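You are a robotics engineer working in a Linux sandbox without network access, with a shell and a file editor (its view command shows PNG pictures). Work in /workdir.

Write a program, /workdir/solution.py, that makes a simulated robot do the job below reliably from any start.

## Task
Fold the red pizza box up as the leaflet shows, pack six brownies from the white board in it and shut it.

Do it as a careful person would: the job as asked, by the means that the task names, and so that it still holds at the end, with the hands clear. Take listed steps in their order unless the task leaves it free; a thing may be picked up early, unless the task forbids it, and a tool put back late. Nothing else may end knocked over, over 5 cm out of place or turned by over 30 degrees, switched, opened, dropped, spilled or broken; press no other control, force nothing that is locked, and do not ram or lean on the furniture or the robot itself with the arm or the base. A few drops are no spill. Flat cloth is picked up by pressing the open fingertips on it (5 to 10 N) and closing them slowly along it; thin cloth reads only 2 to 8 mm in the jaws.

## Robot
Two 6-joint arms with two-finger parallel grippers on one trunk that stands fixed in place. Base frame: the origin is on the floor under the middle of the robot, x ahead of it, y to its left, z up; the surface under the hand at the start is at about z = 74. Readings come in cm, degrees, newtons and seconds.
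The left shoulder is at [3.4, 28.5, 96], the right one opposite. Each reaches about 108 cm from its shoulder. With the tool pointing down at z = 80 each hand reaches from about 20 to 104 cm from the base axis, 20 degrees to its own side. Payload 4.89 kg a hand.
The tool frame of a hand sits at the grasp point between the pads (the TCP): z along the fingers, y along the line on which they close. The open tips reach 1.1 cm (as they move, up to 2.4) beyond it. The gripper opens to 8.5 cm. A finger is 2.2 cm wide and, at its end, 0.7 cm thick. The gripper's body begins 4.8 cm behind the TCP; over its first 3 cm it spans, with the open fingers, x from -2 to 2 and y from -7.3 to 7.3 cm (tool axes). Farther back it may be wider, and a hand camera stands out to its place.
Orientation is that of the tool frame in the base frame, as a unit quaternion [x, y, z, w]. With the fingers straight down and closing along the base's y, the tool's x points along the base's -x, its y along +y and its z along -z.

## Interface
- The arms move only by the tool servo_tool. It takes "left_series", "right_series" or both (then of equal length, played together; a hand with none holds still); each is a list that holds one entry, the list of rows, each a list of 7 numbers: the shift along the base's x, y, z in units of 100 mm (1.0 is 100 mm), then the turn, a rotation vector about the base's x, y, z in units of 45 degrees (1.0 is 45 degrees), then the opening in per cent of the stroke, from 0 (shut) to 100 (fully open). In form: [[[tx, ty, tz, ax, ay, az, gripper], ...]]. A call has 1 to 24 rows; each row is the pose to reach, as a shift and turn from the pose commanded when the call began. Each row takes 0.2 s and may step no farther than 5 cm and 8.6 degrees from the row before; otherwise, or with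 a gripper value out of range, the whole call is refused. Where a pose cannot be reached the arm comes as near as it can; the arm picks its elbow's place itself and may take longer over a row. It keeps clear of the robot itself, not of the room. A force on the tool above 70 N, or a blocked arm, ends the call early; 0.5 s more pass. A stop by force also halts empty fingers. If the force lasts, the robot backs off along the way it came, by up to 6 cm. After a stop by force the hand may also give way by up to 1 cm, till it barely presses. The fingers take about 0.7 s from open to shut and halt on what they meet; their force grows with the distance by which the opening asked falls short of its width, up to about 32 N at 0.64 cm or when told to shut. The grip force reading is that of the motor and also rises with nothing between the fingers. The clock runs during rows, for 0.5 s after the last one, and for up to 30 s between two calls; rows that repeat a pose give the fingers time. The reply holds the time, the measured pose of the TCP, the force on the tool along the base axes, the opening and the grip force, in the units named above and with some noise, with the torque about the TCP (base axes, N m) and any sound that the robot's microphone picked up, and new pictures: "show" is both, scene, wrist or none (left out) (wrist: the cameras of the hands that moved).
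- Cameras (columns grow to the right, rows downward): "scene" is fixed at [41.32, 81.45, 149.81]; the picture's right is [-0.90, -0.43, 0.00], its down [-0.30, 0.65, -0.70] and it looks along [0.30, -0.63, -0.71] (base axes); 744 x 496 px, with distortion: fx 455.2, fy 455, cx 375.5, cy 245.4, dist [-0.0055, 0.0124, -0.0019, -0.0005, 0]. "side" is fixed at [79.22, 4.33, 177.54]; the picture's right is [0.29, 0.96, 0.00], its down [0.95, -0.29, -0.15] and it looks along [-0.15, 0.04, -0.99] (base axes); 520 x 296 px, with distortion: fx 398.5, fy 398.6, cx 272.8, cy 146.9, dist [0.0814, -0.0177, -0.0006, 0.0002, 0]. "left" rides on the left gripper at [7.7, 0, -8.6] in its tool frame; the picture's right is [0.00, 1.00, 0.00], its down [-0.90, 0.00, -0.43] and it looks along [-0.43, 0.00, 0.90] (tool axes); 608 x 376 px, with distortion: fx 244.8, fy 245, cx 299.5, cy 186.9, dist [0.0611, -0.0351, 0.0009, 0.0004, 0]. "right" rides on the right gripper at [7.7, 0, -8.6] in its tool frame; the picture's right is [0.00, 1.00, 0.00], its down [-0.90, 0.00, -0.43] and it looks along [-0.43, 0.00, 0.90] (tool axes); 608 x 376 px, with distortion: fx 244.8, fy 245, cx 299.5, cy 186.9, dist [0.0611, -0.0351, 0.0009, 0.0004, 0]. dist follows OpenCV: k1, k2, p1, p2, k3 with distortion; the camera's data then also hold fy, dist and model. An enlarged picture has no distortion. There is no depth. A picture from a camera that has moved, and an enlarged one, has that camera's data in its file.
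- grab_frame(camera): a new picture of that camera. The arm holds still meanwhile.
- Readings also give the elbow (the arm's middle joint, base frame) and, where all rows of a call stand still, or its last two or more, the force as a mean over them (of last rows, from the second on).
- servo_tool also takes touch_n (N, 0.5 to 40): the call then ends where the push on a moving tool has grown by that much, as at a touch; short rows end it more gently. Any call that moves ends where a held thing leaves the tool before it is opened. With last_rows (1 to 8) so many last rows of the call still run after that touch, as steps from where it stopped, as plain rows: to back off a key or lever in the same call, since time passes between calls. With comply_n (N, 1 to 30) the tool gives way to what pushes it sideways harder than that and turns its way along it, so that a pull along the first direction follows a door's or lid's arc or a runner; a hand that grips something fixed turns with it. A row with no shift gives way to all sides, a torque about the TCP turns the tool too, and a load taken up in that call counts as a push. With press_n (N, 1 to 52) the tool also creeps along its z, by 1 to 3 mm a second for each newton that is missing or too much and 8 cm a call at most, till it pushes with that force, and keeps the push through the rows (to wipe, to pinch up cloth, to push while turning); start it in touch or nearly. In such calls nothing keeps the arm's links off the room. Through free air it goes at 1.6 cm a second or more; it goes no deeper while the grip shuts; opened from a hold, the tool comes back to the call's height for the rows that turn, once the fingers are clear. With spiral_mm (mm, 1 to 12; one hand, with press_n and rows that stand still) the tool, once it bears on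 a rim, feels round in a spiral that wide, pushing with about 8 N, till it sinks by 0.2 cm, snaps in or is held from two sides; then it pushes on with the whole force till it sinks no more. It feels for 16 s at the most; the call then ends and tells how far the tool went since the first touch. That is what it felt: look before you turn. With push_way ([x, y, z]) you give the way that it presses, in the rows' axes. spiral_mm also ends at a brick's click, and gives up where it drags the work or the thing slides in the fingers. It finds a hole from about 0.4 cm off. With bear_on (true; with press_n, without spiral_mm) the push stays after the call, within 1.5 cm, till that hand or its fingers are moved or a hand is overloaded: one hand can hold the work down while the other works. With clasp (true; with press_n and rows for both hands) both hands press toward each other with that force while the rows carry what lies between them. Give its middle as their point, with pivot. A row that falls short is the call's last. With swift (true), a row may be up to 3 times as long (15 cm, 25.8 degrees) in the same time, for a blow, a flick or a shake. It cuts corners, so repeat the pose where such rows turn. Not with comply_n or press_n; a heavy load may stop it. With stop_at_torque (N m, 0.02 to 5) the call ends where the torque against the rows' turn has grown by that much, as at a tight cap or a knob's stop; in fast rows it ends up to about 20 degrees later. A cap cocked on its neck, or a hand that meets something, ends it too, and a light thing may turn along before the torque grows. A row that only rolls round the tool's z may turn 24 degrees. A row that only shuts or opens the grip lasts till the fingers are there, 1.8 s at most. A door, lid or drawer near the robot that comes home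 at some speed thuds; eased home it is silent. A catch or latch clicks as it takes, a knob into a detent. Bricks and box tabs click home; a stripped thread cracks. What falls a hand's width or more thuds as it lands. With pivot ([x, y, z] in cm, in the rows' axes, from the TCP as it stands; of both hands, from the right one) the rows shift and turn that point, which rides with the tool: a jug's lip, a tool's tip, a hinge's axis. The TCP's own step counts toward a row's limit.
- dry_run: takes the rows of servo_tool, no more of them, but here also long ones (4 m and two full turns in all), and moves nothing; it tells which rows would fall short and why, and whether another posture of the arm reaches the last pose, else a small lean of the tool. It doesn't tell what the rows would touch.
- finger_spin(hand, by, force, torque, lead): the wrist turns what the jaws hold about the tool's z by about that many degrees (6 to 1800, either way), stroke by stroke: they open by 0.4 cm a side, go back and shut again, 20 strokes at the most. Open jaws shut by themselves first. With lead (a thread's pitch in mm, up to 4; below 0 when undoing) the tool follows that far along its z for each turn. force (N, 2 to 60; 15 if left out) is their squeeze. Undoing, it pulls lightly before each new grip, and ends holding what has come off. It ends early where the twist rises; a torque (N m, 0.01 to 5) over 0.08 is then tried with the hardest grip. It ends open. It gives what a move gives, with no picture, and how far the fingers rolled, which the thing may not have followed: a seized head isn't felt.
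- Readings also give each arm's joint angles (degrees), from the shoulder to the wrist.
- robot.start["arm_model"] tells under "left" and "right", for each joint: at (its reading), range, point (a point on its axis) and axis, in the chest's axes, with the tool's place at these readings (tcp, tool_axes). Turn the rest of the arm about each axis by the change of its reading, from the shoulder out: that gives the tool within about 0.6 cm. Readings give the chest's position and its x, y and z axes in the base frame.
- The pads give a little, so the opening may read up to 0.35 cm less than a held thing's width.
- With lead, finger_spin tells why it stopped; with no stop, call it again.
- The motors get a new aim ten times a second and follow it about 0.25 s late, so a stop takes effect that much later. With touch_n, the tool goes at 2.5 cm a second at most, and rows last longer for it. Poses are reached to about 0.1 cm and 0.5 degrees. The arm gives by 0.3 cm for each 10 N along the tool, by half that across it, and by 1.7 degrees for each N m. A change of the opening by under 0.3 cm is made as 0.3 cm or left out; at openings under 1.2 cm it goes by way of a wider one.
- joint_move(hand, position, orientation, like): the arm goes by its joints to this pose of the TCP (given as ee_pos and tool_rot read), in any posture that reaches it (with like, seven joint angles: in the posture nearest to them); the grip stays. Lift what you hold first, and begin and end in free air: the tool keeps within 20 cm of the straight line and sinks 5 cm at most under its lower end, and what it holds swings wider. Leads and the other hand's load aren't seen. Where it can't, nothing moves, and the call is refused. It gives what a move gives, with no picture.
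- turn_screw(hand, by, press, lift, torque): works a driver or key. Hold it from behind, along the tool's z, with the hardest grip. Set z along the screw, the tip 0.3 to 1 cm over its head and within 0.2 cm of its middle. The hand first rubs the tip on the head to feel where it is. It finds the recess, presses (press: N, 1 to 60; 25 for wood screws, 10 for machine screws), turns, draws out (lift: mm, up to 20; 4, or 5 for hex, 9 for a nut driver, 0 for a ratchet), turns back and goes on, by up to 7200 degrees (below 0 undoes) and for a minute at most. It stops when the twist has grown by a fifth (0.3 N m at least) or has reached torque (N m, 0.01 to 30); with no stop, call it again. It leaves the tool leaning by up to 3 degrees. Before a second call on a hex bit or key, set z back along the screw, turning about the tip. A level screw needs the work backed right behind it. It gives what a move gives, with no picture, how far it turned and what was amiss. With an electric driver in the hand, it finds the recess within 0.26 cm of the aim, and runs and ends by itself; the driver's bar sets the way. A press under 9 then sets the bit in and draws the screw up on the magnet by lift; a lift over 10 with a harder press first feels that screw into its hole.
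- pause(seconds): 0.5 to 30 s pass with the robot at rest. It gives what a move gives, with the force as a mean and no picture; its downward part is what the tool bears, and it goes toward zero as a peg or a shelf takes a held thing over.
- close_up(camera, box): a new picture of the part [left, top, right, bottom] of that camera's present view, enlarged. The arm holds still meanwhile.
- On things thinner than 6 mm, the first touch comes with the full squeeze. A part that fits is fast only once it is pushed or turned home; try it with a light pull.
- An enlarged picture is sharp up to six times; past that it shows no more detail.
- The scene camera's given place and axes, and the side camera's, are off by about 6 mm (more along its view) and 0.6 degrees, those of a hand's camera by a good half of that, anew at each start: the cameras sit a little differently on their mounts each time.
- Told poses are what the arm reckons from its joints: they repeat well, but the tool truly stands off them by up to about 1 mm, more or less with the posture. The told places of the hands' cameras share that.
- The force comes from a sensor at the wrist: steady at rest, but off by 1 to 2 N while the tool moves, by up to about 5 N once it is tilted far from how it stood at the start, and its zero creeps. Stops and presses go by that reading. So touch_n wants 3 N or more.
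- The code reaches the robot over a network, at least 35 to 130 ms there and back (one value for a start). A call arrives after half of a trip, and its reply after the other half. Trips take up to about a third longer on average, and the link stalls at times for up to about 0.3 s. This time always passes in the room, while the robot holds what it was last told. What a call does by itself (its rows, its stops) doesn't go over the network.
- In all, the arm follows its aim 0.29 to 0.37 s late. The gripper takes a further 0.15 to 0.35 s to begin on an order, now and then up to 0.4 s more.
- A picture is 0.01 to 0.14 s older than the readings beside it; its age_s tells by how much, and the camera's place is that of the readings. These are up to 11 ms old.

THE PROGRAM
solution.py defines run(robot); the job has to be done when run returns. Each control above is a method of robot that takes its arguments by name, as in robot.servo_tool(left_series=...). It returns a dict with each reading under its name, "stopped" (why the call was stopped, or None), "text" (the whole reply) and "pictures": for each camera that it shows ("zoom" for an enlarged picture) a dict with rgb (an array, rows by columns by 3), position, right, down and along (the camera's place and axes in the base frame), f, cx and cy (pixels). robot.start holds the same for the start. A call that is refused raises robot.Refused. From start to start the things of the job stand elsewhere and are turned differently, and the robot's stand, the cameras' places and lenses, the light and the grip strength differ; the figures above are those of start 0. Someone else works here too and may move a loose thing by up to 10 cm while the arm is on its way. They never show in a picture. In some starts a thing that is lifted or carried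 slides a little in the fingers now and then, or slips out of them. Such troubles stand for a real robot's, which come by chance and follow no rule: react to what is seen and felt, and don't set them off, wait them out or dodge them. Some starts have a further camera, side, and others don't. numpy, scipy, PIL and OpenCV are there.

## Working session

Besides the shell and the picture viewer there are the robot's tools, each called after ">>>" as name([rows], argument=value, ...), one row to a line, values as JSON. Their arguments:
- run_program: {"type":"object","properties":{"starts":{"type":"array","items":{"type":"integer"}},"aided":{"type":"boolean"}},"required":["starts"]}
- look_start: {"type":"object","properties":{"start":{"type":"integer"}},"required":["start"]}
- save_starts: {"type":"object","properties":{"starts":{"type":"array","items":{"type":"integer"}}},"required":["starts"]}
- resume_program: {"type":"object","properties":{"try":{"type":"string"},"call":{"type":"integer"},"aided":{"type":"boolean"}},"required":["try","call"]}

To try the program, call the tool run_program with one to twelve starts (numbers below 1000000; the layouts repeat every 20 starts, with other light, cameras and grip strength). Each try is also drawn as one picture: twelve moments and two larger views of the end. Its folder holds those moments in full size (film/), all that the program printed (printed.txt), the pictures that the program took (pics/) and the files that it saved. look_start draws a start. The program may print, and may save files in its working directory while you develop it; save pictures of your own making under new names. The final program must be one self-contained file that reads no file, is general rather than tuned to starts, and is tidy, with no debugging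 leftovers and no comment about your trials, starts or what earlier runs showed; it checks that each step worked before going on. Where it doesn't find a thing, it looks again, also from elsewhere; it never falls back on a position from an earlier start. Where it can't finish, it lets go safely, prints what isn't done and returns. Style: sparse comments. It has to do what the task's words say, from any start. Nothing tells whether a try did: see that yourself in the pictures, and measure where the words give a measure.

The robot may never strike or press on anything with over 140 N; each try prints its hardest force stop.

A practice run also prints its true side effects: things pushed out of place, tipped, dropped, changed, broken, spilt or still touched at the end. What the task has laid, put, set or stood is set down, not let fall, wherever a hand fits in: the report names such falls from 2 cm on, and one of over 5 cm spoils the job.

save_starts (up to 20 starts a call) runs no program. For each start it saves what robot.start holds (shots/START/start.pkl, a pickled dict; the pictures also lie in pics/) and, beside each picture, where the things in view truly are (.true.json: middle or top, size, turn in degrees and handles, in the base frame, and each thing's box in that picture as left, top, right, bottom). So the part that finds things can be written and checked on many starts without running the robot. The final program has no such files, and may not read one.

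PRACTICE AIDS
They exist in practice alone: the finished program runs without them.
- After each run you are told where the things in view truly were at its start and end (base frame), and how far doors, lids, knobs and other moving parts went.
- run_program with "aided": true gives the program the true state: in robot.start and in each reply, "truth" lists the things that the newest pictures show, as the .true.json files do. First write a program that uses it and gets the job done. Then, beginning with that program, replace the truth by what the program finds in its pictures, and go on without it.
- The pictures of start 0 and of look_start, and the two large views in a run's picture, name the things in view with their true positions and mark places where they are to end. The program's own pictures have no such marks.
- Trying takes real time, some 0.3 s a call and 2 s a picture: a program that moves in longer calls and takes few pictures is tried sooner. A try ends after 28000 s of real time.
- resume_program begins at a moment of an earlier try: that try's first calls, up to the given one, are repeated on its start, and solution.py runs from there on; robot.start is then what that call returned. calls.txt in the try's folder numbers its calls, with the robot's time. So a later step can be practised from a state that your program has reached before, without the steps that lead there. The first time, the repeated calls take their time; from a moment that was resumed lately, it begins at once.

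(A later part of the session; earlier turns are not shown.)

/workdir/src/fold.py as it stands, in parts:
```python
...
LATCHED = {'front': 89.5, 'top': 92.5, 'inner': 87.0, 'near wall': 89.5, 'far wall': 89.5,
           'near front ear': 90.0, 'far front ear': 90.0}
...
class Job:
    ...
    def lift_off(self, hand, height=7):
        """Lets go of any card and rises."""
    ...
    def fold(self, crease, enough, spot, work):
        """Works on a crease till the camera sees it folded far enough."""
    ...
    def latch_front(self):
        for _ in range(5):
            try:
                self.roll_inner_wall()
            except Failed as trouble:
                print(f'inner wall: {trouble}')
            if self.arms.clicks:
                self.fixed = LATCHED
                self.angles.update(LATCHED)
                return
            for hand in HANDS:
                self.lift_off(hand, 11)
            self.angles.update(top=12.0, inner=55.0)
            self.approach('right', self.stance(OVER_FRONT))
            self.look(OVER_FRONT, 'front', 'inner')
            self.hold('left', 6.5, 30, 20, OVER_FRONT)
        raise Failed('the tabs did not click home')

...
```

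```bash
cd /workdir && cat src/core.py; cat b.sh final.py
```

```text
"""Folds the red pizza box as its leaflet shows, packs six brownies in it and shuts it. Units: cm, degrees, newtons."""
import itertools
import re
from collections import namedtuple

import cv2
import numpy as np
from scipy.spatial.transform import Rotation

X, Y, Z = np.eye(3)
HANDS = ('left', 'right')
STROKE = 8.5
PAD = 0.68          # thickness of a finger's end
CARD = 0.3


class Failed(Exception):
    pass


class Slipped(Failed):
    pass


def turn(axis, degrees):
    axis = np.asarray(axis, float)
    return Rotation.from_rotvec(axis / np.linalg.norm(axis) * degrees, degrees=True)


def cosd(a):
    return np.cos(np.radians(a))


def sind(a):
    return np.sin(np.radians(a))


def distance(a, b):
    """Between two points, as seen from above."""
    return np.hypot(a[0] - b[0], a[1] - b[1])


def upright(closing, toward=None, lean=0.0):
    """Fingers down, closing along a level direction, the hand leaning toward another."""
    q = Rotation.from_matrix(np.column_stack([np.cross(closing, -Z), closing, -Z]))
    return turn(np.cross(Z, toward), lean) * q if lean else q


def tip_reach(opening):
    """How far the fingertips stand beyond the TCP."""
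    return np.sqrt(5.7 ** 2 - (opening / 2 - 0.55) ** 2) - 3.28


def pose(point, q, opening=0.0, side=0.0):
    """The pose that puts the fingertips' end, `side` cm along the closing line, at a point."""
    return np.asarray(point) - q.apply([0, side, tip_reach(opening)]), q, opening


def steps(start, end, step=4.5, angle=8.2):
    (p0, q0, _), (p1, q1, opening) = start, end
    swing = (q1 * q0.inv()).as_rotvec(degrees=True)
    n = int(max(np.linalg.norm(p1 - p0) / step, np.linalg.norm(swing) / angle)) + 1
    return [(p0 + (p1 - p0) * k / n, Rotation.from_rotvec(swing * k / n, degrees=True) * q0, opening)
            for k in range(1, n + 1)]


class Arms:
    """Absolute poses (position, rotation, opening) on top of the robot's relative rows."""

    def __init__(self, robot):
        self.robot, self.reading = robot, robot.start
        self.aim = {h: (*self.unloaded(h), min(self.opening(h), STROKE)) for h in HANDS}
        self.unsure = set(HANDS)
        self.carrying, self.clicks = False, 0

    def measured(self, hand):
        return (np.array(self.reading[hand + '_ee_pos'], float),
                Rotation.from_quat(self.reading[hand + '_tool_rot']))

    def unloaded(self, hand):
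        """The pose that the arm is told: the measured one less what it gives under its load."""
        (p, q), force = self.measured(hand), self.force(hand)
        if np.linalg.norm(force) < 4:
            return p, q
        along = q.apply(Z)
        twist = Rotation.from_rotvec(-1.7 * np.array(self.reading[hand + '_torque']), degrees=True)
        return p - 0.015 * (force + (force @ along) * along), twist * q

    def opening(self, hand):
        return self.reading[hand + '_opening']

    def force(self, hand):
        return np.array(self.reading[hand + '_force'], float)

    def tip(self, hand, side=0.0):
        p, q = self.measured(hand)
        return p + q.apply([0, side, tip_reach(self.aim[hand][2])])

    def route(self, hand, poses, step=4.5):
        rows, last = [], self.aim[hand]
        for target in poses:
            rows += steps(last, target, step)
            last = target
        return rows

    def play(self, paths, **options):
        """Runs rows for one hand or both; tells whether a touch ended them."""
        while paths:
            done, series, ends = min(24, max(map(len, paths.values()))), {}, {}
            for hand, rows in paths.items():
                part = [rows[min(k, len(rows) - 1)] for k in range(done)]
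                p0, q0, _ = self.aim[hand]
                series[hand + '_series'] = [[
                    [*map(float, (p - p0) / 10), *map(float, (q * q0.inv()).as_rotvec(degrees=True) / 45),
                     float(np.clip(opening / STROKE * 100, 0, 100))] for p, q, opening in part]]
                ends[hand] = part[-1]
            self.reading = self.robot.servo_tool(**series, **options)
            self.clicks += sum(line.count('click') for line in self.reading['text'].splitlines() if 'heard' in line)
            stopped = self.reading['stopped']
            self.aim.update(ends)
            if stopped or 'press_n' in options:
                self.unsure.update(HANDS if stopped else ends)
            self.catch_up(ends)
            if stopped and 'left the tool' in stopped:
                if self.carrying:
                    raise Slipped(stopped)
                # empty fingers that slide off the card are reported like this too
                row = re.search(r'row (\d+)', stopped)
                done = int(row.group(1)) - 1 if row else 0
            elif stopped and 'touch_n' in options:
                return True
            elif stopped:
                raise Failed(stopped)
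            if done >= max(map(len, paths.values())):
                break
            paths = {hand: self.route(hand, rows[min(done, len(rows) - 1):]) for hand, rows in paths.items()}
        return False

    def catch_up(self, moved):
        """Takes over where the arms are really told to be, after a stop, a press or a pose out of reach."""
        for hand in HANDS:
            free = np.linalg.norm(self.force(hand)) < 4
            short = hand in moved and free and np.linalg.norm(self.measured(hand)[0] - self.aim[hand][0]) > 0.45
            if short and hand not in self.unsure:
                self.wait(0.5)
                short = np.linalg.norm(self.measured(hand)[0] - self.aim[hand][0]) > 0.45
                note('SHORT' if short else 'late', hand, self.reading['time'], self.measured(hand)[0] - self.aim[hand][0], self.aim[hand][0])
            if short or hand in self.unsure:
                self.aim[hand] = (*self.unloaded(hand), self.aim[hand][2])
            if free:
                self.unsure.discard(hand)

    def together(self, *stations):
        """Both hands go through these pairs of poses, in step."""
        paths, last = {hand: [] for hand in HANDS}, self.aim
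        for station in stations:
            parts = {hand: steps(last[hand], station[hand]) for hand in HANDS}
            count = max(map(len, parts.values()))
            for hand in HANDS:
                paths[hand] += parts[hand] + parts[hand][-1:] * (count - len(parts[hand]))
            last = station
        self.play(paths)

    def grip(self, hand, opening):
        self.play({hand: [(*self.aim[hand][:2], opening)]})

    def press(self, hand, newtons, rows, **options):
        self.play({hand: [self.aim[hand]] * rows}, press_n=newtons, push_way=[0, 0, -1], **options)

    def move(self, hand, *poses, step=4.5, **options):
        return self.play({hand: self.route(hand, poses, step)}, **options)

    def shifted(self, hand, by):
        p, q, opening = self.aim[hand]
        return p + by, q, opening

    def wait(self, seconds):
        self.reading = self.robot.pause(seconds=seconds)


class Frame:
    """The box: origin under the middle of its floor, u across it, v toward the lid."""

    def __init__(self, x, y, yaw, z):
        self.origin, self.yaw = np.array([x, y, z], float), yaw
        self.u, self.v = turn(Z, yaw).apply([X, Y])

    def at(self, u, v, z=0.0):
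        return self.origin + u * self.u + v * self.v + z * Z

    def local(self, point):
        return (np.asarray(point) - self.origin) @ np.column_stack([self.u, self.v, Z])

    def apart(self, other):
        """How far the corners of the floor lie from those of another frame, at most."""
        return max(np.linalg.norm(self.at(u, v) - other.at(u, v)) for u in (-10, 10) for v in (-10, 10))
#!/bin/bash
cd /workdir; cat src/core.py $(ls src/see.py 2>/dev/null) src/fold.py $(ls src/fold2.py 2>/dev/null) src/dev.py src/$1.py > solution.py; python3 -m py_compile solution.py; date
import re,ast,sys
text='\n\n\n'.join(open(f'/workdir/src/{n}.py').read().strip('\n') for n in ('core','see','fold'))+'\n'
lines=[l for l in text.split('\n') if not re.match(r'\s*(self\.(log|snap|compare)|note)\(',l)]
text='\n'.join(lines); tree=ast.parse(text)
open(sys.argv[1] if len(sys.argv)>1 else '/workdir/solution.py','w').write(text)
loads=[n.id for n in ast.walk(tree) if isinstance(n,ast.Name) and isinstance(n.ctx,ast.Load)]+[n.attr for n in ast.walk(tree) if isinstance(n,ast.Attribute) and isinstance(n.ctx,ast.Load)]
for n in ast.walk(tree):
    if isinstance(n,(ast.FunctionDef,ast.ClassDef)) and n.name not in loads and n.name not in('run','__init__'): print('unused def',n.name)
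    if isinstance(n,ast.Attribute) and isinstance(n.ctx,ast.Store) and n.attr not in loads: print('unused attr',n.attr)
    if isinstance(n,ast.FunctionDef):
        L={m.id for m in ast.walk(n) if isinstance(m,ast.Name) and isinstance(m.ctx,ast.Load)}
        for m in ast.walk(n):
            if isinstance(m,ast.Name) and isinstance(m.ctx,ast.Store) and m.id not in L and m.id!='_': print('unused var',n.name,m.id)
        for a in n.args.args:
            if a.arg not in L and a.arg!='_': print('unused arg',n.name,a.arg)
for n in tree.body:
    if isinstance(n,ast.Assign):
        for m in ast.walk(n.targets[0]):
            if isinstance(m,ast.Name) and m.id not in loads: print('unused const',m.id)
print(len(lines),'lines; over 125:',[(i+1,len(l)) for i,l in enumerate(lines) if len(l)>125])
```

```bash
cd /workdir && python3 - <<'E'
s=open('src/fold.py').read()
old="""            if self.arms.clicks:
                self.fixed = LATCHED
"""
new="""            if self.arms.clicks:
                self.lift_off('left', 9)
                self.fixed = LATCHED
"""
assert s.count(old)==1
open('src/fold.py','w').write(s.replace(old,new))
E
./b.sh m0; timeout 500 python3 v/mock.py | tail -3; python3 final.py; awk 'length>120' solution.py; cp -r src v/src_057; cp solution.py v/solution_057.py; python3 -m py_compile solution.py && echo ok
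```

```text
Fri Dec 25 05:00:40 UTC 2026
pack 531 278
shut_lid 567 293
stand_back 568 294
1406 lines; over 125: []
ok
```

>>> run_program(starts=[140,141,142,143,144,145,146,147,148,149,150,151])

```text
start 140: the program ran to its end; ended at 589 s after 358 calls; force stops 0; side effects: none; picture: runs/057_start140/film.png
truly, at the start (base frame, cm): red pizza box middle [67.1, 21.4, 74.1], turned -17.0 degrees; brownie middle [74.1, -17.9, 76.2], turned 96.0 degrees; red pizza box inside top [67.2, 21.5, 74.3], turned -17.0 degrees; brownie middle [66.2, -19.2, 76.2], turned 105.0 degrees; brownie middle [72.7, -10.0, 76.2], turned 103.0 degrees; brownie middle [58.3, -20.5, 76.2], turned 95.0 degrees; brownie middle [64.8, -11.3, 76.2], turned 102.0 degrees; brownie middle [57.0, -12.7, 76.2], turned 98.0 degrees; red pizza box left side middle [55.6, 24.9, 74.1], turned to 0.0 degrees (shut 90.0, open 0.0); red pizza box front wall middle [63.5, 9.3, 74.2], turned to 0.0 degrees (shut 90.0, open 0.0); red pizza box wall top middle [62.7, 6.7, 74.2], turned to -0.0 degrees (shut 90.0, open 0.0); red pizza box left front ear middle [51.9, 12.7, 74.2], turned to 0.0 degrees (shut 90.0, open 0.0); red pizza box inner wall middle [61.9, 4.1, 74.2], turned to -0.0 degrees (shut 90.0, open 0.0); skinning box front clip middle [67.0, -35.1, 74.6], turned to 0.0 degrees (shut 0.0, open 90.0); red pizza box right side middle [78.7, 17.9, 74.1], turned to -0.0 degrees (shut 90.0, open 0.0); red pizza box back wall middle [70.8, 33.4, 74.2], turned to 0.3 degrees (shut 90.0, open 0.0)
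truly, at the end (base frame, cm): red pizza box middle [63.0, 10.1, 74.1], turned -4.0 degrees; brownie middle [68.7, 14.1, 75.5], turned 87.0 degrees; red pizza box inside top [63.0, 10.3, 74.3], turned -4.0 degrees; brownie middle [57.9, 14.7, 75.5], turned 86.0 degrees; brownie middle [63.4, 14.5, 75.5], turned 86.0 degrees; brownie middle [68.5, 7.3, 75.5], turned 86.0 degrees; brownie middle [57.6, 7.9, 75.5], turned 86.0 degrees; brownie middle [62.8, 7.5, 75.5], turned 86.0 degrees; red pizza box lid middle [63.0, 10.6, 78.6], turned to 91.6 degrees (shut 90.0, open 0.0); red pizza box back wall middle [63.6, 20.3, 76.6], turned to 90.5 degrees (shut 90.0, open 0.0); red pizza box left back ear middle [56.7, 20.4, 76.6], turned to 90.1 degrees (shut 90.0, open 0.0); red pizza box left front ear middle [55.7, 0.7, 76.6], turned to 89.6 degrees (shut 90.0, open 0.0); red pizza box wall top middle [62.4, 0.3, 78.9], turned to 92.4 degrees (shut 90.0, open 0.0); white board middle [65.5, -15.3, 74.5], turned -80.0 degrees; red pizza box right back ear middle [70.6, 19.4, 76.6], turned to 91.3 degrees (shut 90.0, open 0.0); red pizza box left lid wing middle [53.8, 10.9, 76.7], turned to 87.8 degrees (shut 90.0, open 0.0)
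truly, parts that move: red pizza box left side turns from 90 (shut) to 0 (open) degrees: 0 at the start, 0 to 131.9 on the way, 89.4 at the end; red pizza box front wall turns from 90 (shut) to 0 (open) degrees: 0 at the start, -0.1 to 92.3 on the way, 89.4 at the end; red pizza box wall top turns from 90 (shut) to 0 (open) degrees: -0 at the start, -0.9 to 94.5 on the way, 92.4 at the end; red pizza box left front ear turns from 90 (shut) to 0 (open) degrees: 0 at the start, -0.1 to 138.7 on the way, 89.6 at the end; red pizza box inner wall turns from 90 (shut) to 0 (open) degrees: -0 at the start, -0 to 123.9 on the way, 86.8 at the end; skinning box front clip turns from 0 (shut) to 90 (open) degrees: 0 at the start, 0 to 0 on the way, 0 at the end; red pizza box right side turns from 90 (shut) to 0 (open) degrees: -0 at the start, -0 to 128.4 on the way, 89.4 at the end; red pizza box back wall turns from 90 (shut) to 0 (open) degrees: 0.3 at the start, -0.3 to 90.5 on the way, 90.5 at the end
The box is folded, packed with six brownies and shut.

start 141: the program ran to its end; ended at 559 s after 347 calls; force stops 0; side effects: none; picture: runs/057_start141/film.png
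truly, at the start (base frame, cm): red pizza box middle [56.5, 30.4, 74.1], turned -3.0 degrees; brownie middle [69.3, -5.4, 76.2], turned 85.0 degrees; red pizza box inside top [56.5, 30.6, 74.3], turned -3.0 degrees; brownie middle [53.5, -3.2, 76.2], turned 80.0 degrees; brownie middle [52.4, -11.1, 76.2], turned 77.0 degrees; brownie middle [68.2, -13.3, 76.2], turned 78.0 degrees; brownie middle [60.3, -12.2, 76.2], turned 87.0 degrees; brownie middle [61.4, -4.3, 76.2], turned 84.0 degrees; leaflet middle [85.3, 25.2, 87.3], turned -95.0 degrees; red pizza box right side middle [68.6, 29.7, 74.1], turned to 0.0 degrees (shut 90.0, open 0.0); red pizza box right front ear middle [67.8, 17.0, 74.1], turned to -0.0 degrees (shut 90.0, open 0.0); red pizza box right back ear middle [69.2, 42.2, 74.1], turned to 0.0 degrees (shut 90.0, open 0.0); red pizza box front wall middle [55.8, 17.9, 74.1], turned to -0.0 degrees (shut 90.0, open 0.0); red pizza box back wall middle [57.2, 43.0, 74.1], turned to -0.0 degrees (shut 90.0, open 0.0); red pizza box wall top middle [55.7, 15.1, 74.1], turned to -0.0 degrees (shut 90.0, open 0.0); white board middle [60.9, -8.3, 74.5], turned -98.0 degrees
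truly, at the end (base frame, cm): red pizza box middle [52.5, 17.0, 74.1], turned -2.0 degrees; brownie middle [58.0, 21.2, 75.5], turned 88.0 degrees; red pizza box inside top [52.5, 17.2, 74.3], turned -2.0 degrees; brownie middle [47.4, 21.6, 75.5], turned 88.0 degrees; brownie middle [52.8, 21.4, 75.5], turned 88.0 degrees; brownie middle [57.9, 14.3, 75.5], turned 88.0 degrees; brownie middle [47.1, 14.7, 75.5], turned 88.0 degrees; brownie middle [52.5, 14.5, 75.5], turned 88.0 degrees; red pizza box lid middle [52.5, 17.5, 78.6], turned to 91.7 degrees (shut 90.0, open 0.0); red pizza box back wall middle [52.8, 27.2, 76.6], turned to 90.5 degrees (shut 90.0, open 0.0); red pizza box left back ear middle [45.9, 27.1, 76.6], turned to 90.0 degrees (shut 90.0, open 0.0); red pizza box left front ear middle [45.4, 7.4, 76.6], turned to 89.6 degrees (shut 90.0, open 0.0); red pizza box wall top middle [52.1, 7.2, 78.9], turned to 92.5 degrees (shut 90.0, open 0.0); red pizza box right back ear middle [59.8, 26.6, 76.6], turned to 90.2 degrees (shut 90.0, open 0.0); red pizza box left lid wing middle [43.2, 17.6, 76.7], turned to 87.8 degrees (shut 90.0, open 0.0); red pizza box front wall middle [52.1, 6.9, 76.6], turned to 89.4 degrees (shut 90.0, open 0.0)
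truly, parts that move: red pizza box right side turns from 90 (shut) to 0 (open) degrees: 0 at the start, 0 to 131 on the way, 89.4 at the end; red pizza box right front ear turns from 90 (shut) to 0 (open) degrees: -0 at the start, -0 to 136.5 on the way, 89.6 at the end; red pizza box right back ear turns from 90 (shut) to 0 (open) degrees: 0 at the start, 0 to 158.7 on the way, 90.2 at the end; red pizza box front wall turns from 90 (shut) to 0 (open) degrees: -0 at the start, -0 to 92.1 on the way, 89.4 at the end; red pizza box back wall turns from 90 (shut) to 0 (open) degrees: -0 at the start, -0.2 to 90.5 on the way, 90.5 at the end; red pizza box wall top turns from 90 (shut) to 0 (open) degrees: -0 at the start, -0.6 to 94.5 on the way, 92.5 at the end; skinning box front clip turns from 0 (shut) to 90 (open) degrees: 0 at the start, 0 to 0 on the way, 0 at the end; red pizza box left side turns from 90 (shut) to 0 (open) degrees: 0 at the start, 0 to 131.4 on the way, 89.4 at the end
The box is folded, packed with six brownies and shut.

start 142: the program ran to its end; ended at 570 s after 350 calls; force stops 0; side effects: none; picture: runs/057_start142/film.png
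truly, at the start (base frame, cm): red pizza box middle [52.2, 15.8, 74.1], turned 0.0 degrees; brownie middle [44.0, -25.3, 76.2], turned -82.0 degrees; red pizza box inside top [52.2, 16.0, 74.3], turned 0.0 degrees; brownie middle [51.2, -16.6, 76.2], turned -80.0 degrees; brownie middle [43.3, -17.3, 76.2], turned -89.0 degrees; brownie middle [52.0, -24.6, 76.2], turned -83.0 degrees; brownie middle [59.9, -23.9, 76.2], turned -87.0 degrees; brownie middle [59.2, -15.9, 76.2], turned -90.0 degrees; white board middle [51.6, -20.6, 74.5], turned 95.0 degrees; skinning box front clip middle [52.0, -40.1, 74.6], turned to 0.0 degrees (shut 0.0, open 90.0); skinning box lid middle [52.0, -47.5, 75.7], turned -180.0 degrees; skinning box left clip middle [62.3, -47.5, 74.6], turned to 0.0 degrees (shut 0.0, open 90.0); red pizza box right side middle [64.3, 15.8, 74.1], turned to 0.0 degrees (shut 90.0, open 0.0); leaflet middle [80.3, 8.1, 87.3], turned -90.0 degrees; red pizza box right back ear middle [64.3, 28.4, 74.1], turned to 0.0 degrees (shut 90.0, open 0.0); red pizza box back wall middle [52.2, 28.4, 74.1], turned to -0.0 degrees (shut 90.0, open 0.0)
truly, at the end (base frame, cm): red pizza box middle [48.0, 3.0, 74.1], turned -2.0 degrees; brownie middle [53.6, 7.0, 75.5], turned -92.0 degrees; red pizza box inside top [48.0, 3.2, 74.3], turned -2.0 degrees; brownie middle [42.8, 7.4, 75.5], turned -91.0 degrees; brownie middle [48.3, 7.3, 75.5], turned -92.0 degrees; brownie middle [53.5, 0.1, 75.5], turned -92.0 degrees; brownie middle [42.6, 0.5, 75.5], turned -91.0 degrees; brownie middle [47.9, 0.3, 75.5], turned -92.0 degrees; red pizza box lid middle [48.0, 3.5, 78.6], turned to 91.6 degrees (shut 90.0, open 0.0); red pizza box back wall middle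 [48.4, 13.1, 76.6], turned to 90.5 degrees (shut 90.0, open 0.0); red pizza box left back ear middle [41.4, 13.0, 76.6], turned to 91.0 degrees (shut 90.0, open 0.0); red pizza box left front ear middle [40.9, -6.6, 76.6], turned to 89.6 degrees (shut 90.0, open 0.0); red pizza box wall top middle [47.7, -6.8, 78.9], turned to 92.7 degrees (shut 90.0, open 0.0); red pizza box right back ear middle [55.3, 12.6, 76.6], turned to 90.4 degrees (shut 90.0, open 0.0); white board middle [51.6, -20.6, 74.5], turned 95.0 degrees; red pizza box left lid wing middle [38.8, 3.5, 76.7], turned to 87.8 degrees (shut 90.0, open 0.0)
truly, parts that move: skinning box front clip turns from 0 (shut) to 90 (open) degrees: 0 at the start, 0 to 0 on the way, 0 at the end; skinning box left clip turns from 0 (shut) to 90 (open) degrees: 0 at the start, 0 to 0 on the way, 0 at the end; red pizza box right side turns from 90 (shut) to 0 (open) degrees: 0 at the start, 0 to 129.9 on the way, 89.5 at the end; red pizza box right back ear turns from 90 (shut) to 0 (open) degrees: 0 at the start, 0 to 158.9 on the way, 90.4 at the end; red pizza box back wall turns from 90 (shut) to 0 (open) degrees: -0 at the start, -0.2 to 90.5 on the way, 90.5 at the end; red pizza box right front ear turns from 90 (shut) to 0 (open) degrees: -0 at the start, -0.1 to 138 on the way, 89.6 at the end; red pizza box left back ear turns from 90 (shut) to 0 (open) degrees: 0 at the start, 0 to 159.9 on the way, 91 at the end; red pizza box left side turns from 90 (shut) to 0 (open) degrees: 0 at the start, 0 to 132 on the way, 89.5 at the end
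The box is folded, packed with six brownies and shut.

start 143: the program ran to its end; ended at 568 s after 351 calls; force stops 0; side effects: none; picture: runs/057_start143/film.png
truly, at the start (base frame, cm): red pizza box middle [60.9, 14.8, 74.1], turned -2.0 degrees; brownie middle [47.8, -22.4, 76.2], turned 88.0 degrees; red pizza box inside top [60.9, 14.9, 74.3], turned -2.0 degrees; brownie middle [55.8, -22.0, 76.2], turned 98.0 degrees; brownie middle [63.8, -21.5, 76.2], turned 89.0 degrees; brownie middle [47.3, -14.4, 76.2], turned 91.0 degrees; brownie middle [55.3, -14.0, 76.2], turned 95.0 degrees; brownie middle [63.3, -13.5, 76.2], turned 96.0 degrees; skinning box lid middle [57.0, -42.5, 75.7], turned -180.0 degrees; skinning box left clip middle [67.3, -42.5, 74.6], turned to 0.0 degrees (shut 0.0, open 90.0); skinning box back clip middle [57.0, -49.9, 74.6], turned to 0.0 degrees (shut 0.0, open 90.0); skinning box front clip middle [57.0, -35.1, 74.6], turned to 0.0 degrees (shut 0.0, open 90.0); skinning box right clip middle [46.7, -42.5, 74.6], turned to 0.0 degrees (shut 0.0, open 90.0); leaflet middle [85.4, 16.0, 87.3], turned -93.0 degrees; red pizza box right side middle [72.9, 14.4, 74.1], turned to 0.0 degrees (shut 90.0, open 0.0); skinning box middle [66.0, -64.0, 77.5], turned -90.0 degrees
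truly, at the end (base frame, cm): red pizza box middle [52.4, 6.3, 74.1], turned -1.0 degrees; brownie middle [58.0, 10.6, 75.5], turned 88.0 degrees; red pizza box inside top [52.4, 6.5, 74.3], turned -1.0 degrees; brownie middle [47.3, 10.9, 75.5], turned 88.0 degrees; brownie middle [52.5, 10.6, 75.5], turned 88.0 degrees; brownie middle [57.8, 3.5, 75.5], turned 88.0 degrees; brownie middle [47.1, 3.9, 75.5], turned 88.0 degrees; brownie middle [52.4, 3.7, 75.5], turned 88.0 degrees; red pizza box lid middle [52.4, 6.7, 78.6], turned to 91.6 degrees (shut 90.0, open 0.0); red pizza box back wall middle [52.6, 16.4, 76.6], turned to 90.5 degrees (shut 90.0, open 0.0); red pizza box left back ear middle [45.6, 16.3, 76.6], turned to 90.1 degrees (shut 90.0, open 0.0); red pizza box left front ear middle [45.4, -3.4, 76.6], turned to 89.6 degrees (shut 90.0, open 0.0); red pizza box wall top middle [52.1, -3.6, 78.9], turned to 92.4 degrees (shut 90.0, open 0.0); white board middle [55.6, -18.0, 74.5], turned -87.0 degrees; red pizza box right back ear middle [59.6, 15.9, 76.6], turned to 90.9 degrees (shut 90.0, open 0.0); red pizza box left lid wing middle [43.1, 6.7, 76.7], turned to 87.8 degrees (shut 90.0, open 0.0)
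truly, parts that move: skinning box left clip turns from 0 (shut) to 90 (open) degrees: 0 at the start, 0 to 0 on the way, 0 at the end; skinning box back clip turns from 0 (shut) to 90 (open) degrees: 0 at the start, 0 to 0 on the way, 0 at the end; skinning box front clip turns from 0 (shut) to 90 (open) degrees: 0 at the start, 0 to 0 on the way, 0 at the end; skinning box right clip turns from 0 (shut) to 90 (open) degrees: 0 at the start, 0 to 0 on the way, 0 at the end; red pizza box right side turns from 90 (shut) to 0 (open) degrees: 0 at the start, 0 to 130.2 on the way, 89.4 at the end; red pizza box back wall turns from 90 (shut) to 0 (open) degrees: -0 at the start, -0.2 to 90.5 on the way, 90.5 at the end; red pizza box front wall turns from 90 (shut) to 0 (open) degrees: -0 at the start, -0.1 to 91.9 on the way, 89.4 at the end; red pizza box left back ear turns from 90 (shut) to 0 (open) degrees: 0 at the start, 0 to 157.8 on the way, 90.1 at the end
The box is folded, packed with six brownies and shut.

start 144: the program ran to its end; ended at 580 s after 353 calls; force stops 0; side effects: none; picture: runs/057_start144/film.png
truly, at the start (base frame, cm): red pizza box middle [68.5, 15.8, 74.1], turned 7.0 degrees; brownie middle [71.5, -24.5, 76.2], turned 87.0 degrees; red pizza box inside top [68.5, 15.9, 74.3], turned 7.0 degrees; brownie middle [64.7, -15.4, 76.2], turned 80.0 degrees; brownie middle [63.5, -23.3, 76.2], turned 77.0 degrees; brownie middle [80.6, -17.7, 76.2], turned 85.0 degrees; brownie middle [72.6, -16.6, 76.2], turned 84.0 degrees; brownie middle [79.4, -25.7, 76.2], turned 78.0 degrees; red pizza box left side middle [56.6, 14.2, 74.1], turned to 0.0 degrees (shut 90.0, open 0.0); red pizza box left back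 ear middle [55.0, 26.6, 74.1], turned to 0.0 degrees (shut 90.0, open 0.0); red pizza box left front ear middle [58.2, 1.6, 74.1], turned to -0.0 degrees (shut 90.0, open 0.0); skinning box front clip middle [67.0, -35.1, 74.6], turned to 0.0 degrees (shut 0.0, open 90.0); red pizza box back wall middle [66.9, 28.2, 74.1], turned to -0.0 degrees (shut 90.0, open 0.0); skinning box right clip middle [56.7, -42.5, 74.6], turned to 0.0 degrees (shut 0.0, open 90.0); skinning box lid middle [67.0, -42.5, 75.7], turned -180.0 degrees; red pizza box left lid wing middle [54.4, 39.1, 74.1], turned to 0.0 degrees (shut 90.0, open 0.0)
truly, at the end (base frame, cm): red pizza box middle [63.1, 4.2, 74.1], turned -2.0 degrees; brownie middle [68.7, 8.4, 75.5], turned 88.0 degrees; red pizza box inside top [63.1, 4.4, 74.3], turned -2.0 degrees; brownie middle [57.9, 8.7, 75.5], turned 88.0 degrees; brownie middle [63.2, 8.6, 75.5], turned 88.0 degrees; brownie middle [68.5, 1.4, 75.5], turned 88.0 degrees; brownie middle [57.6, 1.7, 75.5], turned 88.0 degrees; brownie middle [63.3, 1.5, 75.5], turned 88.0 degrees; red pizza box lid middle [63.1, 4.7, 78.6], turned to 91.7 degrees (shut 90.0, open 0.0); red pizza box back wall middle [63.4, 14.4, 76.6], turned to 90.5 degrees (shut 90.0, open 0.0); red pizza box left back ear middle [56.4, 14.3, 76.6], turned to 90.8 degrees (shut 90.0, open 0.0); red pizza box left front ear middle [56.0, -5.4, 76.6], turned to 89.6 degrees (shut 90.0, open 0.0); red pizza box wall top middle [62.7, -5.6, 78.9], turned to 92.5 degrees (shut 90.0, open 0.0); red pizza box right back ear middle [70.4, 13.8, 76.6], turned to 91.1 degrees (shut 90.0, open 0.0); red pizza box left lid wing middle [53.8, 4.8, 76.7], turned to 87.8 degrees (shut 90.0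, open 0.0); red pizza box front wall middle [62.7, -5.9, 76.6], turned to 89.4 degrees (shut 90.0, open 0.0)
truly, parts that move: red pizza box left side turns from 90 (shut) to 0 (open) degrees: 0 at the start, 0 to 132.4 on the way, 89.5 at the end; red pizza box left back ear turns from 90 (shut) to 0 (open) degrees: 0 at the start, 0 to 159.6 on the way, 90.8 at the end; red pizza box left front ear turns from 90 (shut) to 0 (open) degrees: -0 at the start, -0 to 137.4 on the way, 89.6 at the end; skinning box front clip turns from 0 (shut) to 90 (open) degrees: 0 at the start, 0 to 0 on the way, 0 at the end; red pizza box back wall turns from 90 (shut) to 0 (open) degrees: -0 at the start, -0.2 to 90.5 on the way, 90.5 at the end; skinning box right clip turns from 0 (shut) to 90 (open) degrees: 0 at the start, 0 to 0 on the way, 0 at the end; red pizza box left lid wing turns from 90 (shut) to 0 (open) degrees: 0 at the start, 0 to 112.9 on the way, 87.8 at the end; red pizza box lid turns from 90 (shut) to 0 (open) degrees: 0 at the start, -0.3 to 91.7 on the way, 91.7 at the end
The box is folded, packed with six brownies and shut.

start 145: the program ran to its end; ended at 554 s after 346 calls; force stops 0; side effects: none; picture: runs/057_start145/film.png
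truly, at the start (base frame, cm): red pizza box middle [61.2, 13.7, 74.1], turned 0.0 degrees; brownie middle [68.6, -29.0, 76.2], turned -106.0 degrees; red pizza box inside top [61.2, 13.8, 74.3], turned 0.0 degrees; brownie middle [61.0, -26.5, 76.2], turned -105.0 degrees; brownie middle [76.2, -31.4, 76.2], turned -110.0 degrees; brownie middle [78.6, -23.8, 76.2], turned -113.0 degrees; brownie middle [71.0, -21.3, 76.2], turned -103.0 degrees; brownie middle [63.4, -18.9, 76.2], turned -112.0 degrees; skinning box front clip middle [67.0, -40.1, 74.6], turned to 0.0 degrees (shut 0.0, open 90.0); red pizza box left side middle [49.1, 13.7, 74.1], turned to -0.0 degrees (shut 90.0, open 0.0); skinning box lid middle [67.0, -47.5, 75.7], turned -180.0 degrees; white board middle [69.8, -25.1, 74.5], turned 72.0 degrees; skinning box right clip middle [56.7, -47.5, 74.6], turned to 0.0 degrees (shut 0.0, open 90.0); skinning box left clip middle [77.4, -47.5, 74.6], turned to 0.0 degrees (shut 0.0, open 90.0); red pizza box left front ear middle [49.1, 0.9, 74.1], turned to -0.0 degrees (shut 90.0, open 0.0); red pizza box front wall middle [61.2, 1.1, 74.1], turned to -0.0 degrees (shut 90.0, open 0.0)
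truly, at the end (base frame, cm): red pizza box middle [62.4, 1.8, 74.1], turned -2.0 degrees; brownie middle [68.1, 6.1, 75.5], turned -92.0 degrees; red pizza box inside top [62.4, 1.9, 74.3], turned -2.0 degrees; brownie middle [57.4, 6.4, 75.5], turned -92.0 degrees; brownie middle [62.7, 6.1, 75.5], turned -91.0 degrees; brownie middle [67.7, -0.9, 75.5], turned -92.0 degrees; brownie middle [57.1, -0.6, 75.5], turned -92.0 degrees; brownie middle [62.5, -0.8, 75.5], turned -92.0 degrees; red pizza box lid middle [62.4, 2.2, 78.6], turned to 91.7 degrees (shut 90.0, open 0.0); red pizza box back wall middle [62.7, 11.9, 76.6], turned to 90.5 degrees (shut 90.0, open 0.0); red pizza box left back ear middle [55.7, 11.8, 76.6], turned to 90.3 degrees (shut 90.0, open 0.0); red pizza box left front ear middle [55.4, -7.9, 76.6], turned to 89.6 degrees (shut 90.0, open 0.0); red pizza box wall top middle [62.1, -8.1, 78.9], turned to 92.5 degrees (shut 90.0, open 0.0); red pizza box right back ear middle [69.7, 11.4, 76.6], turned to 90.3 degrees (shut 90.0, open 0.0); red pizza box left lid wing middle [53.2, 2.2, 76.7], turned to 87.8 degrees (shut 90.0, open 0.0); red pizza box front wall middle [62.1, -8.4, 76.6], turned to 89.4 degrees (shut 90.0, open 0.0)
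truly, parts that move: skinning box front clip turns from 0 (shut) to 90 (open) degrees: 0 at the start, 0 to 0 on the way, 0 at the end; red pizza box left side turns from 90 (shut) to 0 (open) degrees: -0 at the start, -0.2 to 132.4 on the way, 89.4 at the end; skinning box right clip turns from 0 (shut) to 90 (open) degrees: 0 at the start, 0 to 0 on the way, 0 at the end; skinning box left clip turns from 0 (shut) to 90 (open) degrees: 0 at the start, 0 to 0 on the way, 0 at the end; red pizza box left front ear turns from 90 (shut) to 0 (open) degrees: -0 at the start, -0 to 139.4 on the way, 89.6 at the end; red pizza box front wall turns from 90 (shut) to 0 (open) degrees: -0 at the start, -0.1 to 92.1 on the way, 89.4 at the end; red pizza box left back ear turns from 90 (shut) to 0 (open) degrees: 0 at the start, 0 to 158.9 on the way, 90.3 at the end; red pizza box left lid wing turns from 90 (shut) to 0 (open) degrees: 0 at the start, 0 to 112.5 on the way, 87.8 at the end
The box is folded, packed with six brownies and shut.

start 146: the program ran to its end; ended at 593 s after 361 calls; force stops 0; side effects: none; picture: runs/057_start146/film.png
truly, at the start (base frame, cm): red pizza box middle [57.2, 18.0, 74.1], turned 2.0 degrees; brownie middle [55.9, -10.4, 76.2], turned 173.0 degrees; red pizza box inside top [57.2, 18.1, 74.3], turned 2.0 degrees; brownie middle [47.9, -10.0, 76.2], turned -180.0 degrees; brownie middle [47.5, -18.0, 76.2], turned 179.0 degrees; brownie middle [55.1, -26.4, 76.2], turned 172.0 degrees; brownie middle [55.5, -18.4, 76.2], turned -178.0 degrees; brownie middle [47.1, -26.0, 76.2], turned 175.0 degrees; red pizza box front wall middle [57.7, 5.4, 74.1], turned to -0.0 degrees (shut 90.0, open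 0.0); skinning box lid middle [57.0, -42.5, 75.7], turned -180.0 degrees; skinning box front clip middle [57.0, -35.1, 74.6], turned to 0.0 degrees (shut 0.0, open 90.0); red pizza box wall top middle [57.8, 2.7, 74.1], turned to -0.0 degrees (shut 90.0, open 0.0); red pizza box left side middle [45.1, 17.5, 74.1], turned to 0.0 degrees (shut 90.0, open 0.0); red pizza box left front ear middle [45.7, 4.8, 74.1], turned to -0.0 degrees (shut 90.0, open 0.0); skinning box left clip middle [67.3, -42.5, 74.6], turned to 0.0 degrees (shut 0.0, open 90.0); red pizza box inner wall middle [57.9, 0.0, 74.1], turned to 0.0 degrees (shut 90.0, open 0.0)
truly, at the end (base frame, cm): red pizza box middle [53.0, 9.7, 74.1], turned -2.0 degrees; brownie middle [58.7, 13.9, 75.5], turned 179.0 degrees; red pizza box inside top [53.0, 9.8, 74.3], turned -2.0 degrees; brownie middle [47.9, 14.2, 75.5], turned 179.0 degrees; brownie middle [53.3, 13.9, 75.5], turned 178.0 degrees; brownie middle [58.4, 6.9, 75.5], turned 177.0 degrees; brownie middle [47.9, 7.2, 75.5], turned 178.0 degrees; brownie middle [53.1, 7.1, 75.5], turned 179.0 degrees; red pizza box lid middle [53.1, 10.1, 78.6], turned to 91.7 degrees (shut 90.0, open 0.0); white board middle [51.5, -18.2, 74.5], turned -3.0 degrees; red pizza box back wall middle [53.3, 19.8, 76.6], turned to 90.5 degrees (shut 90.0, open 0.0); red pizza box left back ear middle [46.3, 19.7, 76.6], turned to 90.3 degrees (shut 90.0, open 0.0); red pizza box left front ear middle [46.0, 0.0, 76.6], turned to 89.6 degrees (shut 90.0, open 0.0); red pizza box wall top middle [52.8, -0.2, 78.9], turned to 92.4 degrees (shut 90.0, open 0.0); red pizza box left lid wing middle [43.8, 10.1, 76.7], turned to 87.8 degrees (shut 90.0, open 0.0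); red pizza box left side middle [43.4, 9.9, 76.6], turned to 89.4 degrees (shut 90.0, open 0.0)
truly, parts that move: red pizza box front wall turns from 90 (shut) to 0 (open) degrees: -0 at the start, -0.1 to 92.2 on the way, 89.4 at the end; skinning box front clip turns from 0 (shut) to 90 (open) degrees: 0 at the start, 0 to 0 on the way, 0 at the end; red pizza box wall top turns from 90 (shut) to 0 (open) degrees: -0 at the start, -2 to 94.5 on the way, 92.4 at the end; red pizza box left side turns from 90 (shut) to 0 (open) degrees: 0 at the start, 0 to 131.8 on the way, 89.4 at the end; red pizza box left front ear turns from 90 (shut) to 0 (open) degrees: -0 at the start, -0.5 to 139.3 on the way, 89.6 at the end; skinning box left clip turns from 0 (shut) to 90 (open) degrees: 0 at the start, 0 to 0 on the way, 0 at the end; red pizza box inner wall turns from 90 (shut) to 0 (open) degrees: 0 at the start, 0 to 124.2 on the way, 86.7 at the end; skinning box back clip turns from 0 (shut) to 90 (open) degrees: 0 at the start, 0 to 0 on the way, 0 at the end
near wall: the edge slipped off the finger
The box is folded, packed with six brownies and shut.

start 147: the program ran to its end; ended at 588 s after 348 calls; force stops 0; side effects: none; picture: runs/057_start147/film.png
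truly, at the start (base frame, cm): red pizza box middle [56.3, 22.0, 74.1], turned 31.0 degrees; brownie middle [61.0, -23.2, 76.2], turned 89.0 degrees; red pizza box inside top [56.2, 22.1, 74.3], turned 31.0 degrees; brownie middle [68.9, -24.1, 76.2], turned 80.0 degrees; brownie middle [53.9, -14.4, 76.2], turned 82.0 degrees; brownie middle [61.8, -15.3, 76.2], turned 86.0 degrees; brownie middle [53.0, -22.4, 76.2], turned 79.0 degrees; brownie middle [69.8, -16.1, 76.2], turned 87.0 degrees; skinning box front clip middle [57.0, -30.1, 74.6], turned to 0.0 degrees (shut 0.0, open 90.0); skinning box lid middle [57.0, -37.5, 75.7], turned -180.0 degrees; red pizza box front wall middle [62.7, 11.1, 74.1], turned to -0.0 degrees (shut 90.0, open 0.0); red pizza box left side middle [45.9, 15.8, 74.1], turned to 0.0 degrees (shut 90.0, open 0.0); red pizza box left front ear middle [52.4, 4.9, 74.1], turned to 0.0 degrees (shut 90.0, open 0.0); skinning box left clip middle [67.3, -37.5, 74.6], turned to 0.0 degrees (shut 0.0, open 90.0); red pizza box wall top middle [64.1, 8.8, 74.1], turned to -0.0 degrees (shut 90.0, open 0.0); white board middle [61.4, -19.2, 74.5], turned -96.0 degrees
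truly, at the end (base frame, cm): red pizza box middle [52.5, 4.8, 74.1], turned -2.0 degrees; brownie middle [57.8, 8.9, 75.5], turned 88.0 degrees; red pizza box inside top [52.5, 5.0, 74.3], turned -2.0 degrees; brownie middle [47.3, 9.2, 75.5], turned 88.0 degrees; brownie middle [52.5, 8.9, 75.5], turned 88.0 degrees; brownie middle [58.0, 1.8, 75.5], turned 89.0 degrees; brownie middle [47.0, 2.1, 75.5], turned 88.0 degrees; brownie middle [52.4, 2.0, 75.5], turned 88.0 degrees; red pizza box lid middle [52.5, 5.3, 78.6], turned to 91.6 degrees (shut 90.0, open 0.0); red pizza box back wall middle [52.7, 15.0, 76.6], turned to 90.5 degrees (shut 90.0, open 0.0); red pizza box left back ear middle [45.7, 14.8, 76.6], turned to 90.2 degrees (shut 90.0, open 0.0); red pizza box left front ear middle [45.4, -4.8, 76.6], turned to 89.6 degrees (shut 90.0, open 0.0); red pizza box wall top middle [52.2, -5.0, 78.9], turned to 92.5 degrees (shut 90.0, open 0.0); red pizza box right back ear middle [59.7, 14.4, 76.6], turned to 91.2 degrees (shut 90.0, open 0.0); red pizza box left lid wing middle [43.2, 5.3, 76.7], turned to 87.8 degrees (shut 90.0, open 0.0); red pizza box front wall middle [52.2, -5.3, 76.6], turned to 89.4 degrees (shut 90.0, open 0.0)
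truly, parts that move: skinning box front clip turns from 0 (shut) to 90 (open) degrees: 0 at the start, 0 to 0 on the way, 0 at the end; red pizza box front wall turns from 90 (shut) to 0 (open) degrees: -0 at the start, -0 to 90.8 on the way, 89.4 at the end; red pizza box left side turns from 90 (shut) to 0 (open) degrees: 0 at the start, 0 to 131.3 on the way, 89.4 at the end; red pizza box left front ear turns from 90 (shut) to 0 (open) degrees: 0 at the start, 0 to 136.3 on the way, 89.6 at the end; skinning box left clip turns from 0 (shut) to 90 (open) degrees: 0 at the start, 0 to 0 on the way, 0 at the end; red pizza box wall top turns from 90 (shut) to 0 (open) degrees: -0 at the start, -0.7 to 94.5 on the way, 92.5 at the end; red pizza box left back ear turns from 90 (shut) to 0 (open) degrees: 0 at the start, 0 to 158 on the way, 90.2 at the end; red pizza box back wall turns from 90 (shut) to 0 (open) degrees: -0 at the start, -0.3 to 90.5 on the way, 90.5 at the end
The box is folded, packed with six brownies and shut.

start 148: the program ran to its end; ended at 599 s after 346 calls; force stops 0; side effects: none; picture: runs/057_start148/film.png
truly, at the start (base frame, cm): red pizza box middle [53.1, 24.5, 74.1], turned 7.0 degrees; brownie middle [45.6, -5.9, 76.2], turned 78.0 degrees; red pizza box inside top [53.1, 24.7, 74.3], turned 7.0 degrees; brownie middle [60.0, -16.7, 76.2], turned 76.0 degrees; brownie middle [52.1, -15.2, 76.2], turned 85.0 degrees; brownie middle [44.2, -13.8, 76.2], turned 75.0 degrees; brownie middle [61.4, -8.8, 76.2], turned 83.0 degrees; brownie middle [53.5, -7.4, 76.2], turned 82.0 degrees; leaflet middle [79.5, 18.9, 87.3], turned -93.0 degrees; red pizza box right side middle [65.1, 26.1, 74.1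], turned to 0.0 degrees (shut 90.0, open 0.0); red pizza box right front ear middle [66.7, 13.4, 74.1], turned to -0.0 degrees (shut 90.0, open 0.0); skinning box left clip middle [62.3, -37.5, 74.6], turned to 0.0 degrees (shut 0.0, open 90.0); skinning box front clip middle [52.0, -30.1, 74.6], turned to 0.0 degrees (shut 0.0, open 90.0); skinning box lid middle [52.0, -37.5, 75.7], turned -180.0 degrees; red pizza box front wall middle [54.7, 12.0, 74.1], turned to -0.0 degrees (shut 90.0, open 0.0); red pizza box right back ear middle [63.5, 38.5, 74.1], turned to 0.0 degrees (shut 90.0, open 0.0)
truly, at the end (base frame, cm): red pizza box middle [47.5, 13.6, 74.1], turned -3.0 degrees; brownie middle [53.1, 17.5, 75.5], turned 87.0 degrees; red pizza box inside top [47.5, 13.8, 74.3], turned -3.0 degrees; brownie middle [42.4, 17.9, 75.5], turned 87.0 degrees; brownie middle [47.7, 17.7, 75.5], turned 87.0 degrees; brownie middle [53.0, 10.5, 75.5], turned 87.0 degrees; brownie middle [42.2, 10.9, 75.5], turned 87.0 degrees; brownie middle [47.4, 10.7, 75.5], turned 87.0 degrees; red pizza box lid middle [47.5, 14.1, 78.6], turned to 91.6 degrees (shut 90.0, open 0.0); red pizza box back wall middle [48.0, 23.7, 76.6], turned to 90.5 degrees (shut 90.0, open 0.0); red pizza box left back ear middle [41.0, 23.7, 76.6], turned to 91.5 degrees (shut 90.0, open 0.0); red pizza box left front ear middle [40.3, 4.1, 76.6], turned to 89.6 degrees (shut 90.0, open 0.0); red pizza box wall top middle [47.0, 3.8, 78.9], turned to 92.4 degrees (shut 90.0, open 0.0); red pizza box right back ear middle [54.9, 23.0, 76.6], turned to 91.4 degrees (shut 90.0, open 0.0); red pizza box left lid wing middle [38.3, 14.2, 76.7], turned to 87.8 degrees (shut 90.0, open 0.0); red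 pizza box front wall middle [47.0, 3.4, 76.6], turned to 89.4 degrees (shut 90.0, open 0.0)
truly, parts that move: red pizza box right side turns from 90 (shut) to 0 (open) degrees: 0 at the start, 0 to 131.4 on the way, 89.4 at the end; red pizza box right front ear turns from 90 (shut) to 0 (open) degrees: -0 at the start, -0 to 135.4 on the way, 89.6 at the end; skinning box left clip turns from 0 (shut) to 90 (open) degrees: 0 at the start, 0 to 0 on the way, 0 at the end; skinning box front clip turns from 0 (shut) to 90 (open) degrees: 0 at the start, 0 to 0 on the way, 0 at the end; red pizza box front wall turns from 90 (shut) to 0 (open) degrees: -0 at the start, -0 to 90.6 on the way, 89.4 at the end; red pizza box right back ear turns from 90 (shut) to 0 (open) degrees: 0 at the start, 0 to 159.9 on the way, 91.4 at the end; second window handle turns from 0 (shut) to 90 (open) degrees: 0 at the start, 0 to 0 on the way, 0 at the end; skinning box back clip turns from 0 (shut) to 90 (open) degrees: 0 at the start, 0 to 0 on the way, 0 at the end
The box is folded, packed with six brownies and shut.

start 149: the program ran to its end; ended at 572 s after 346 calls; force stops 0; side effects: none; picture: runs/057_start149/film.png
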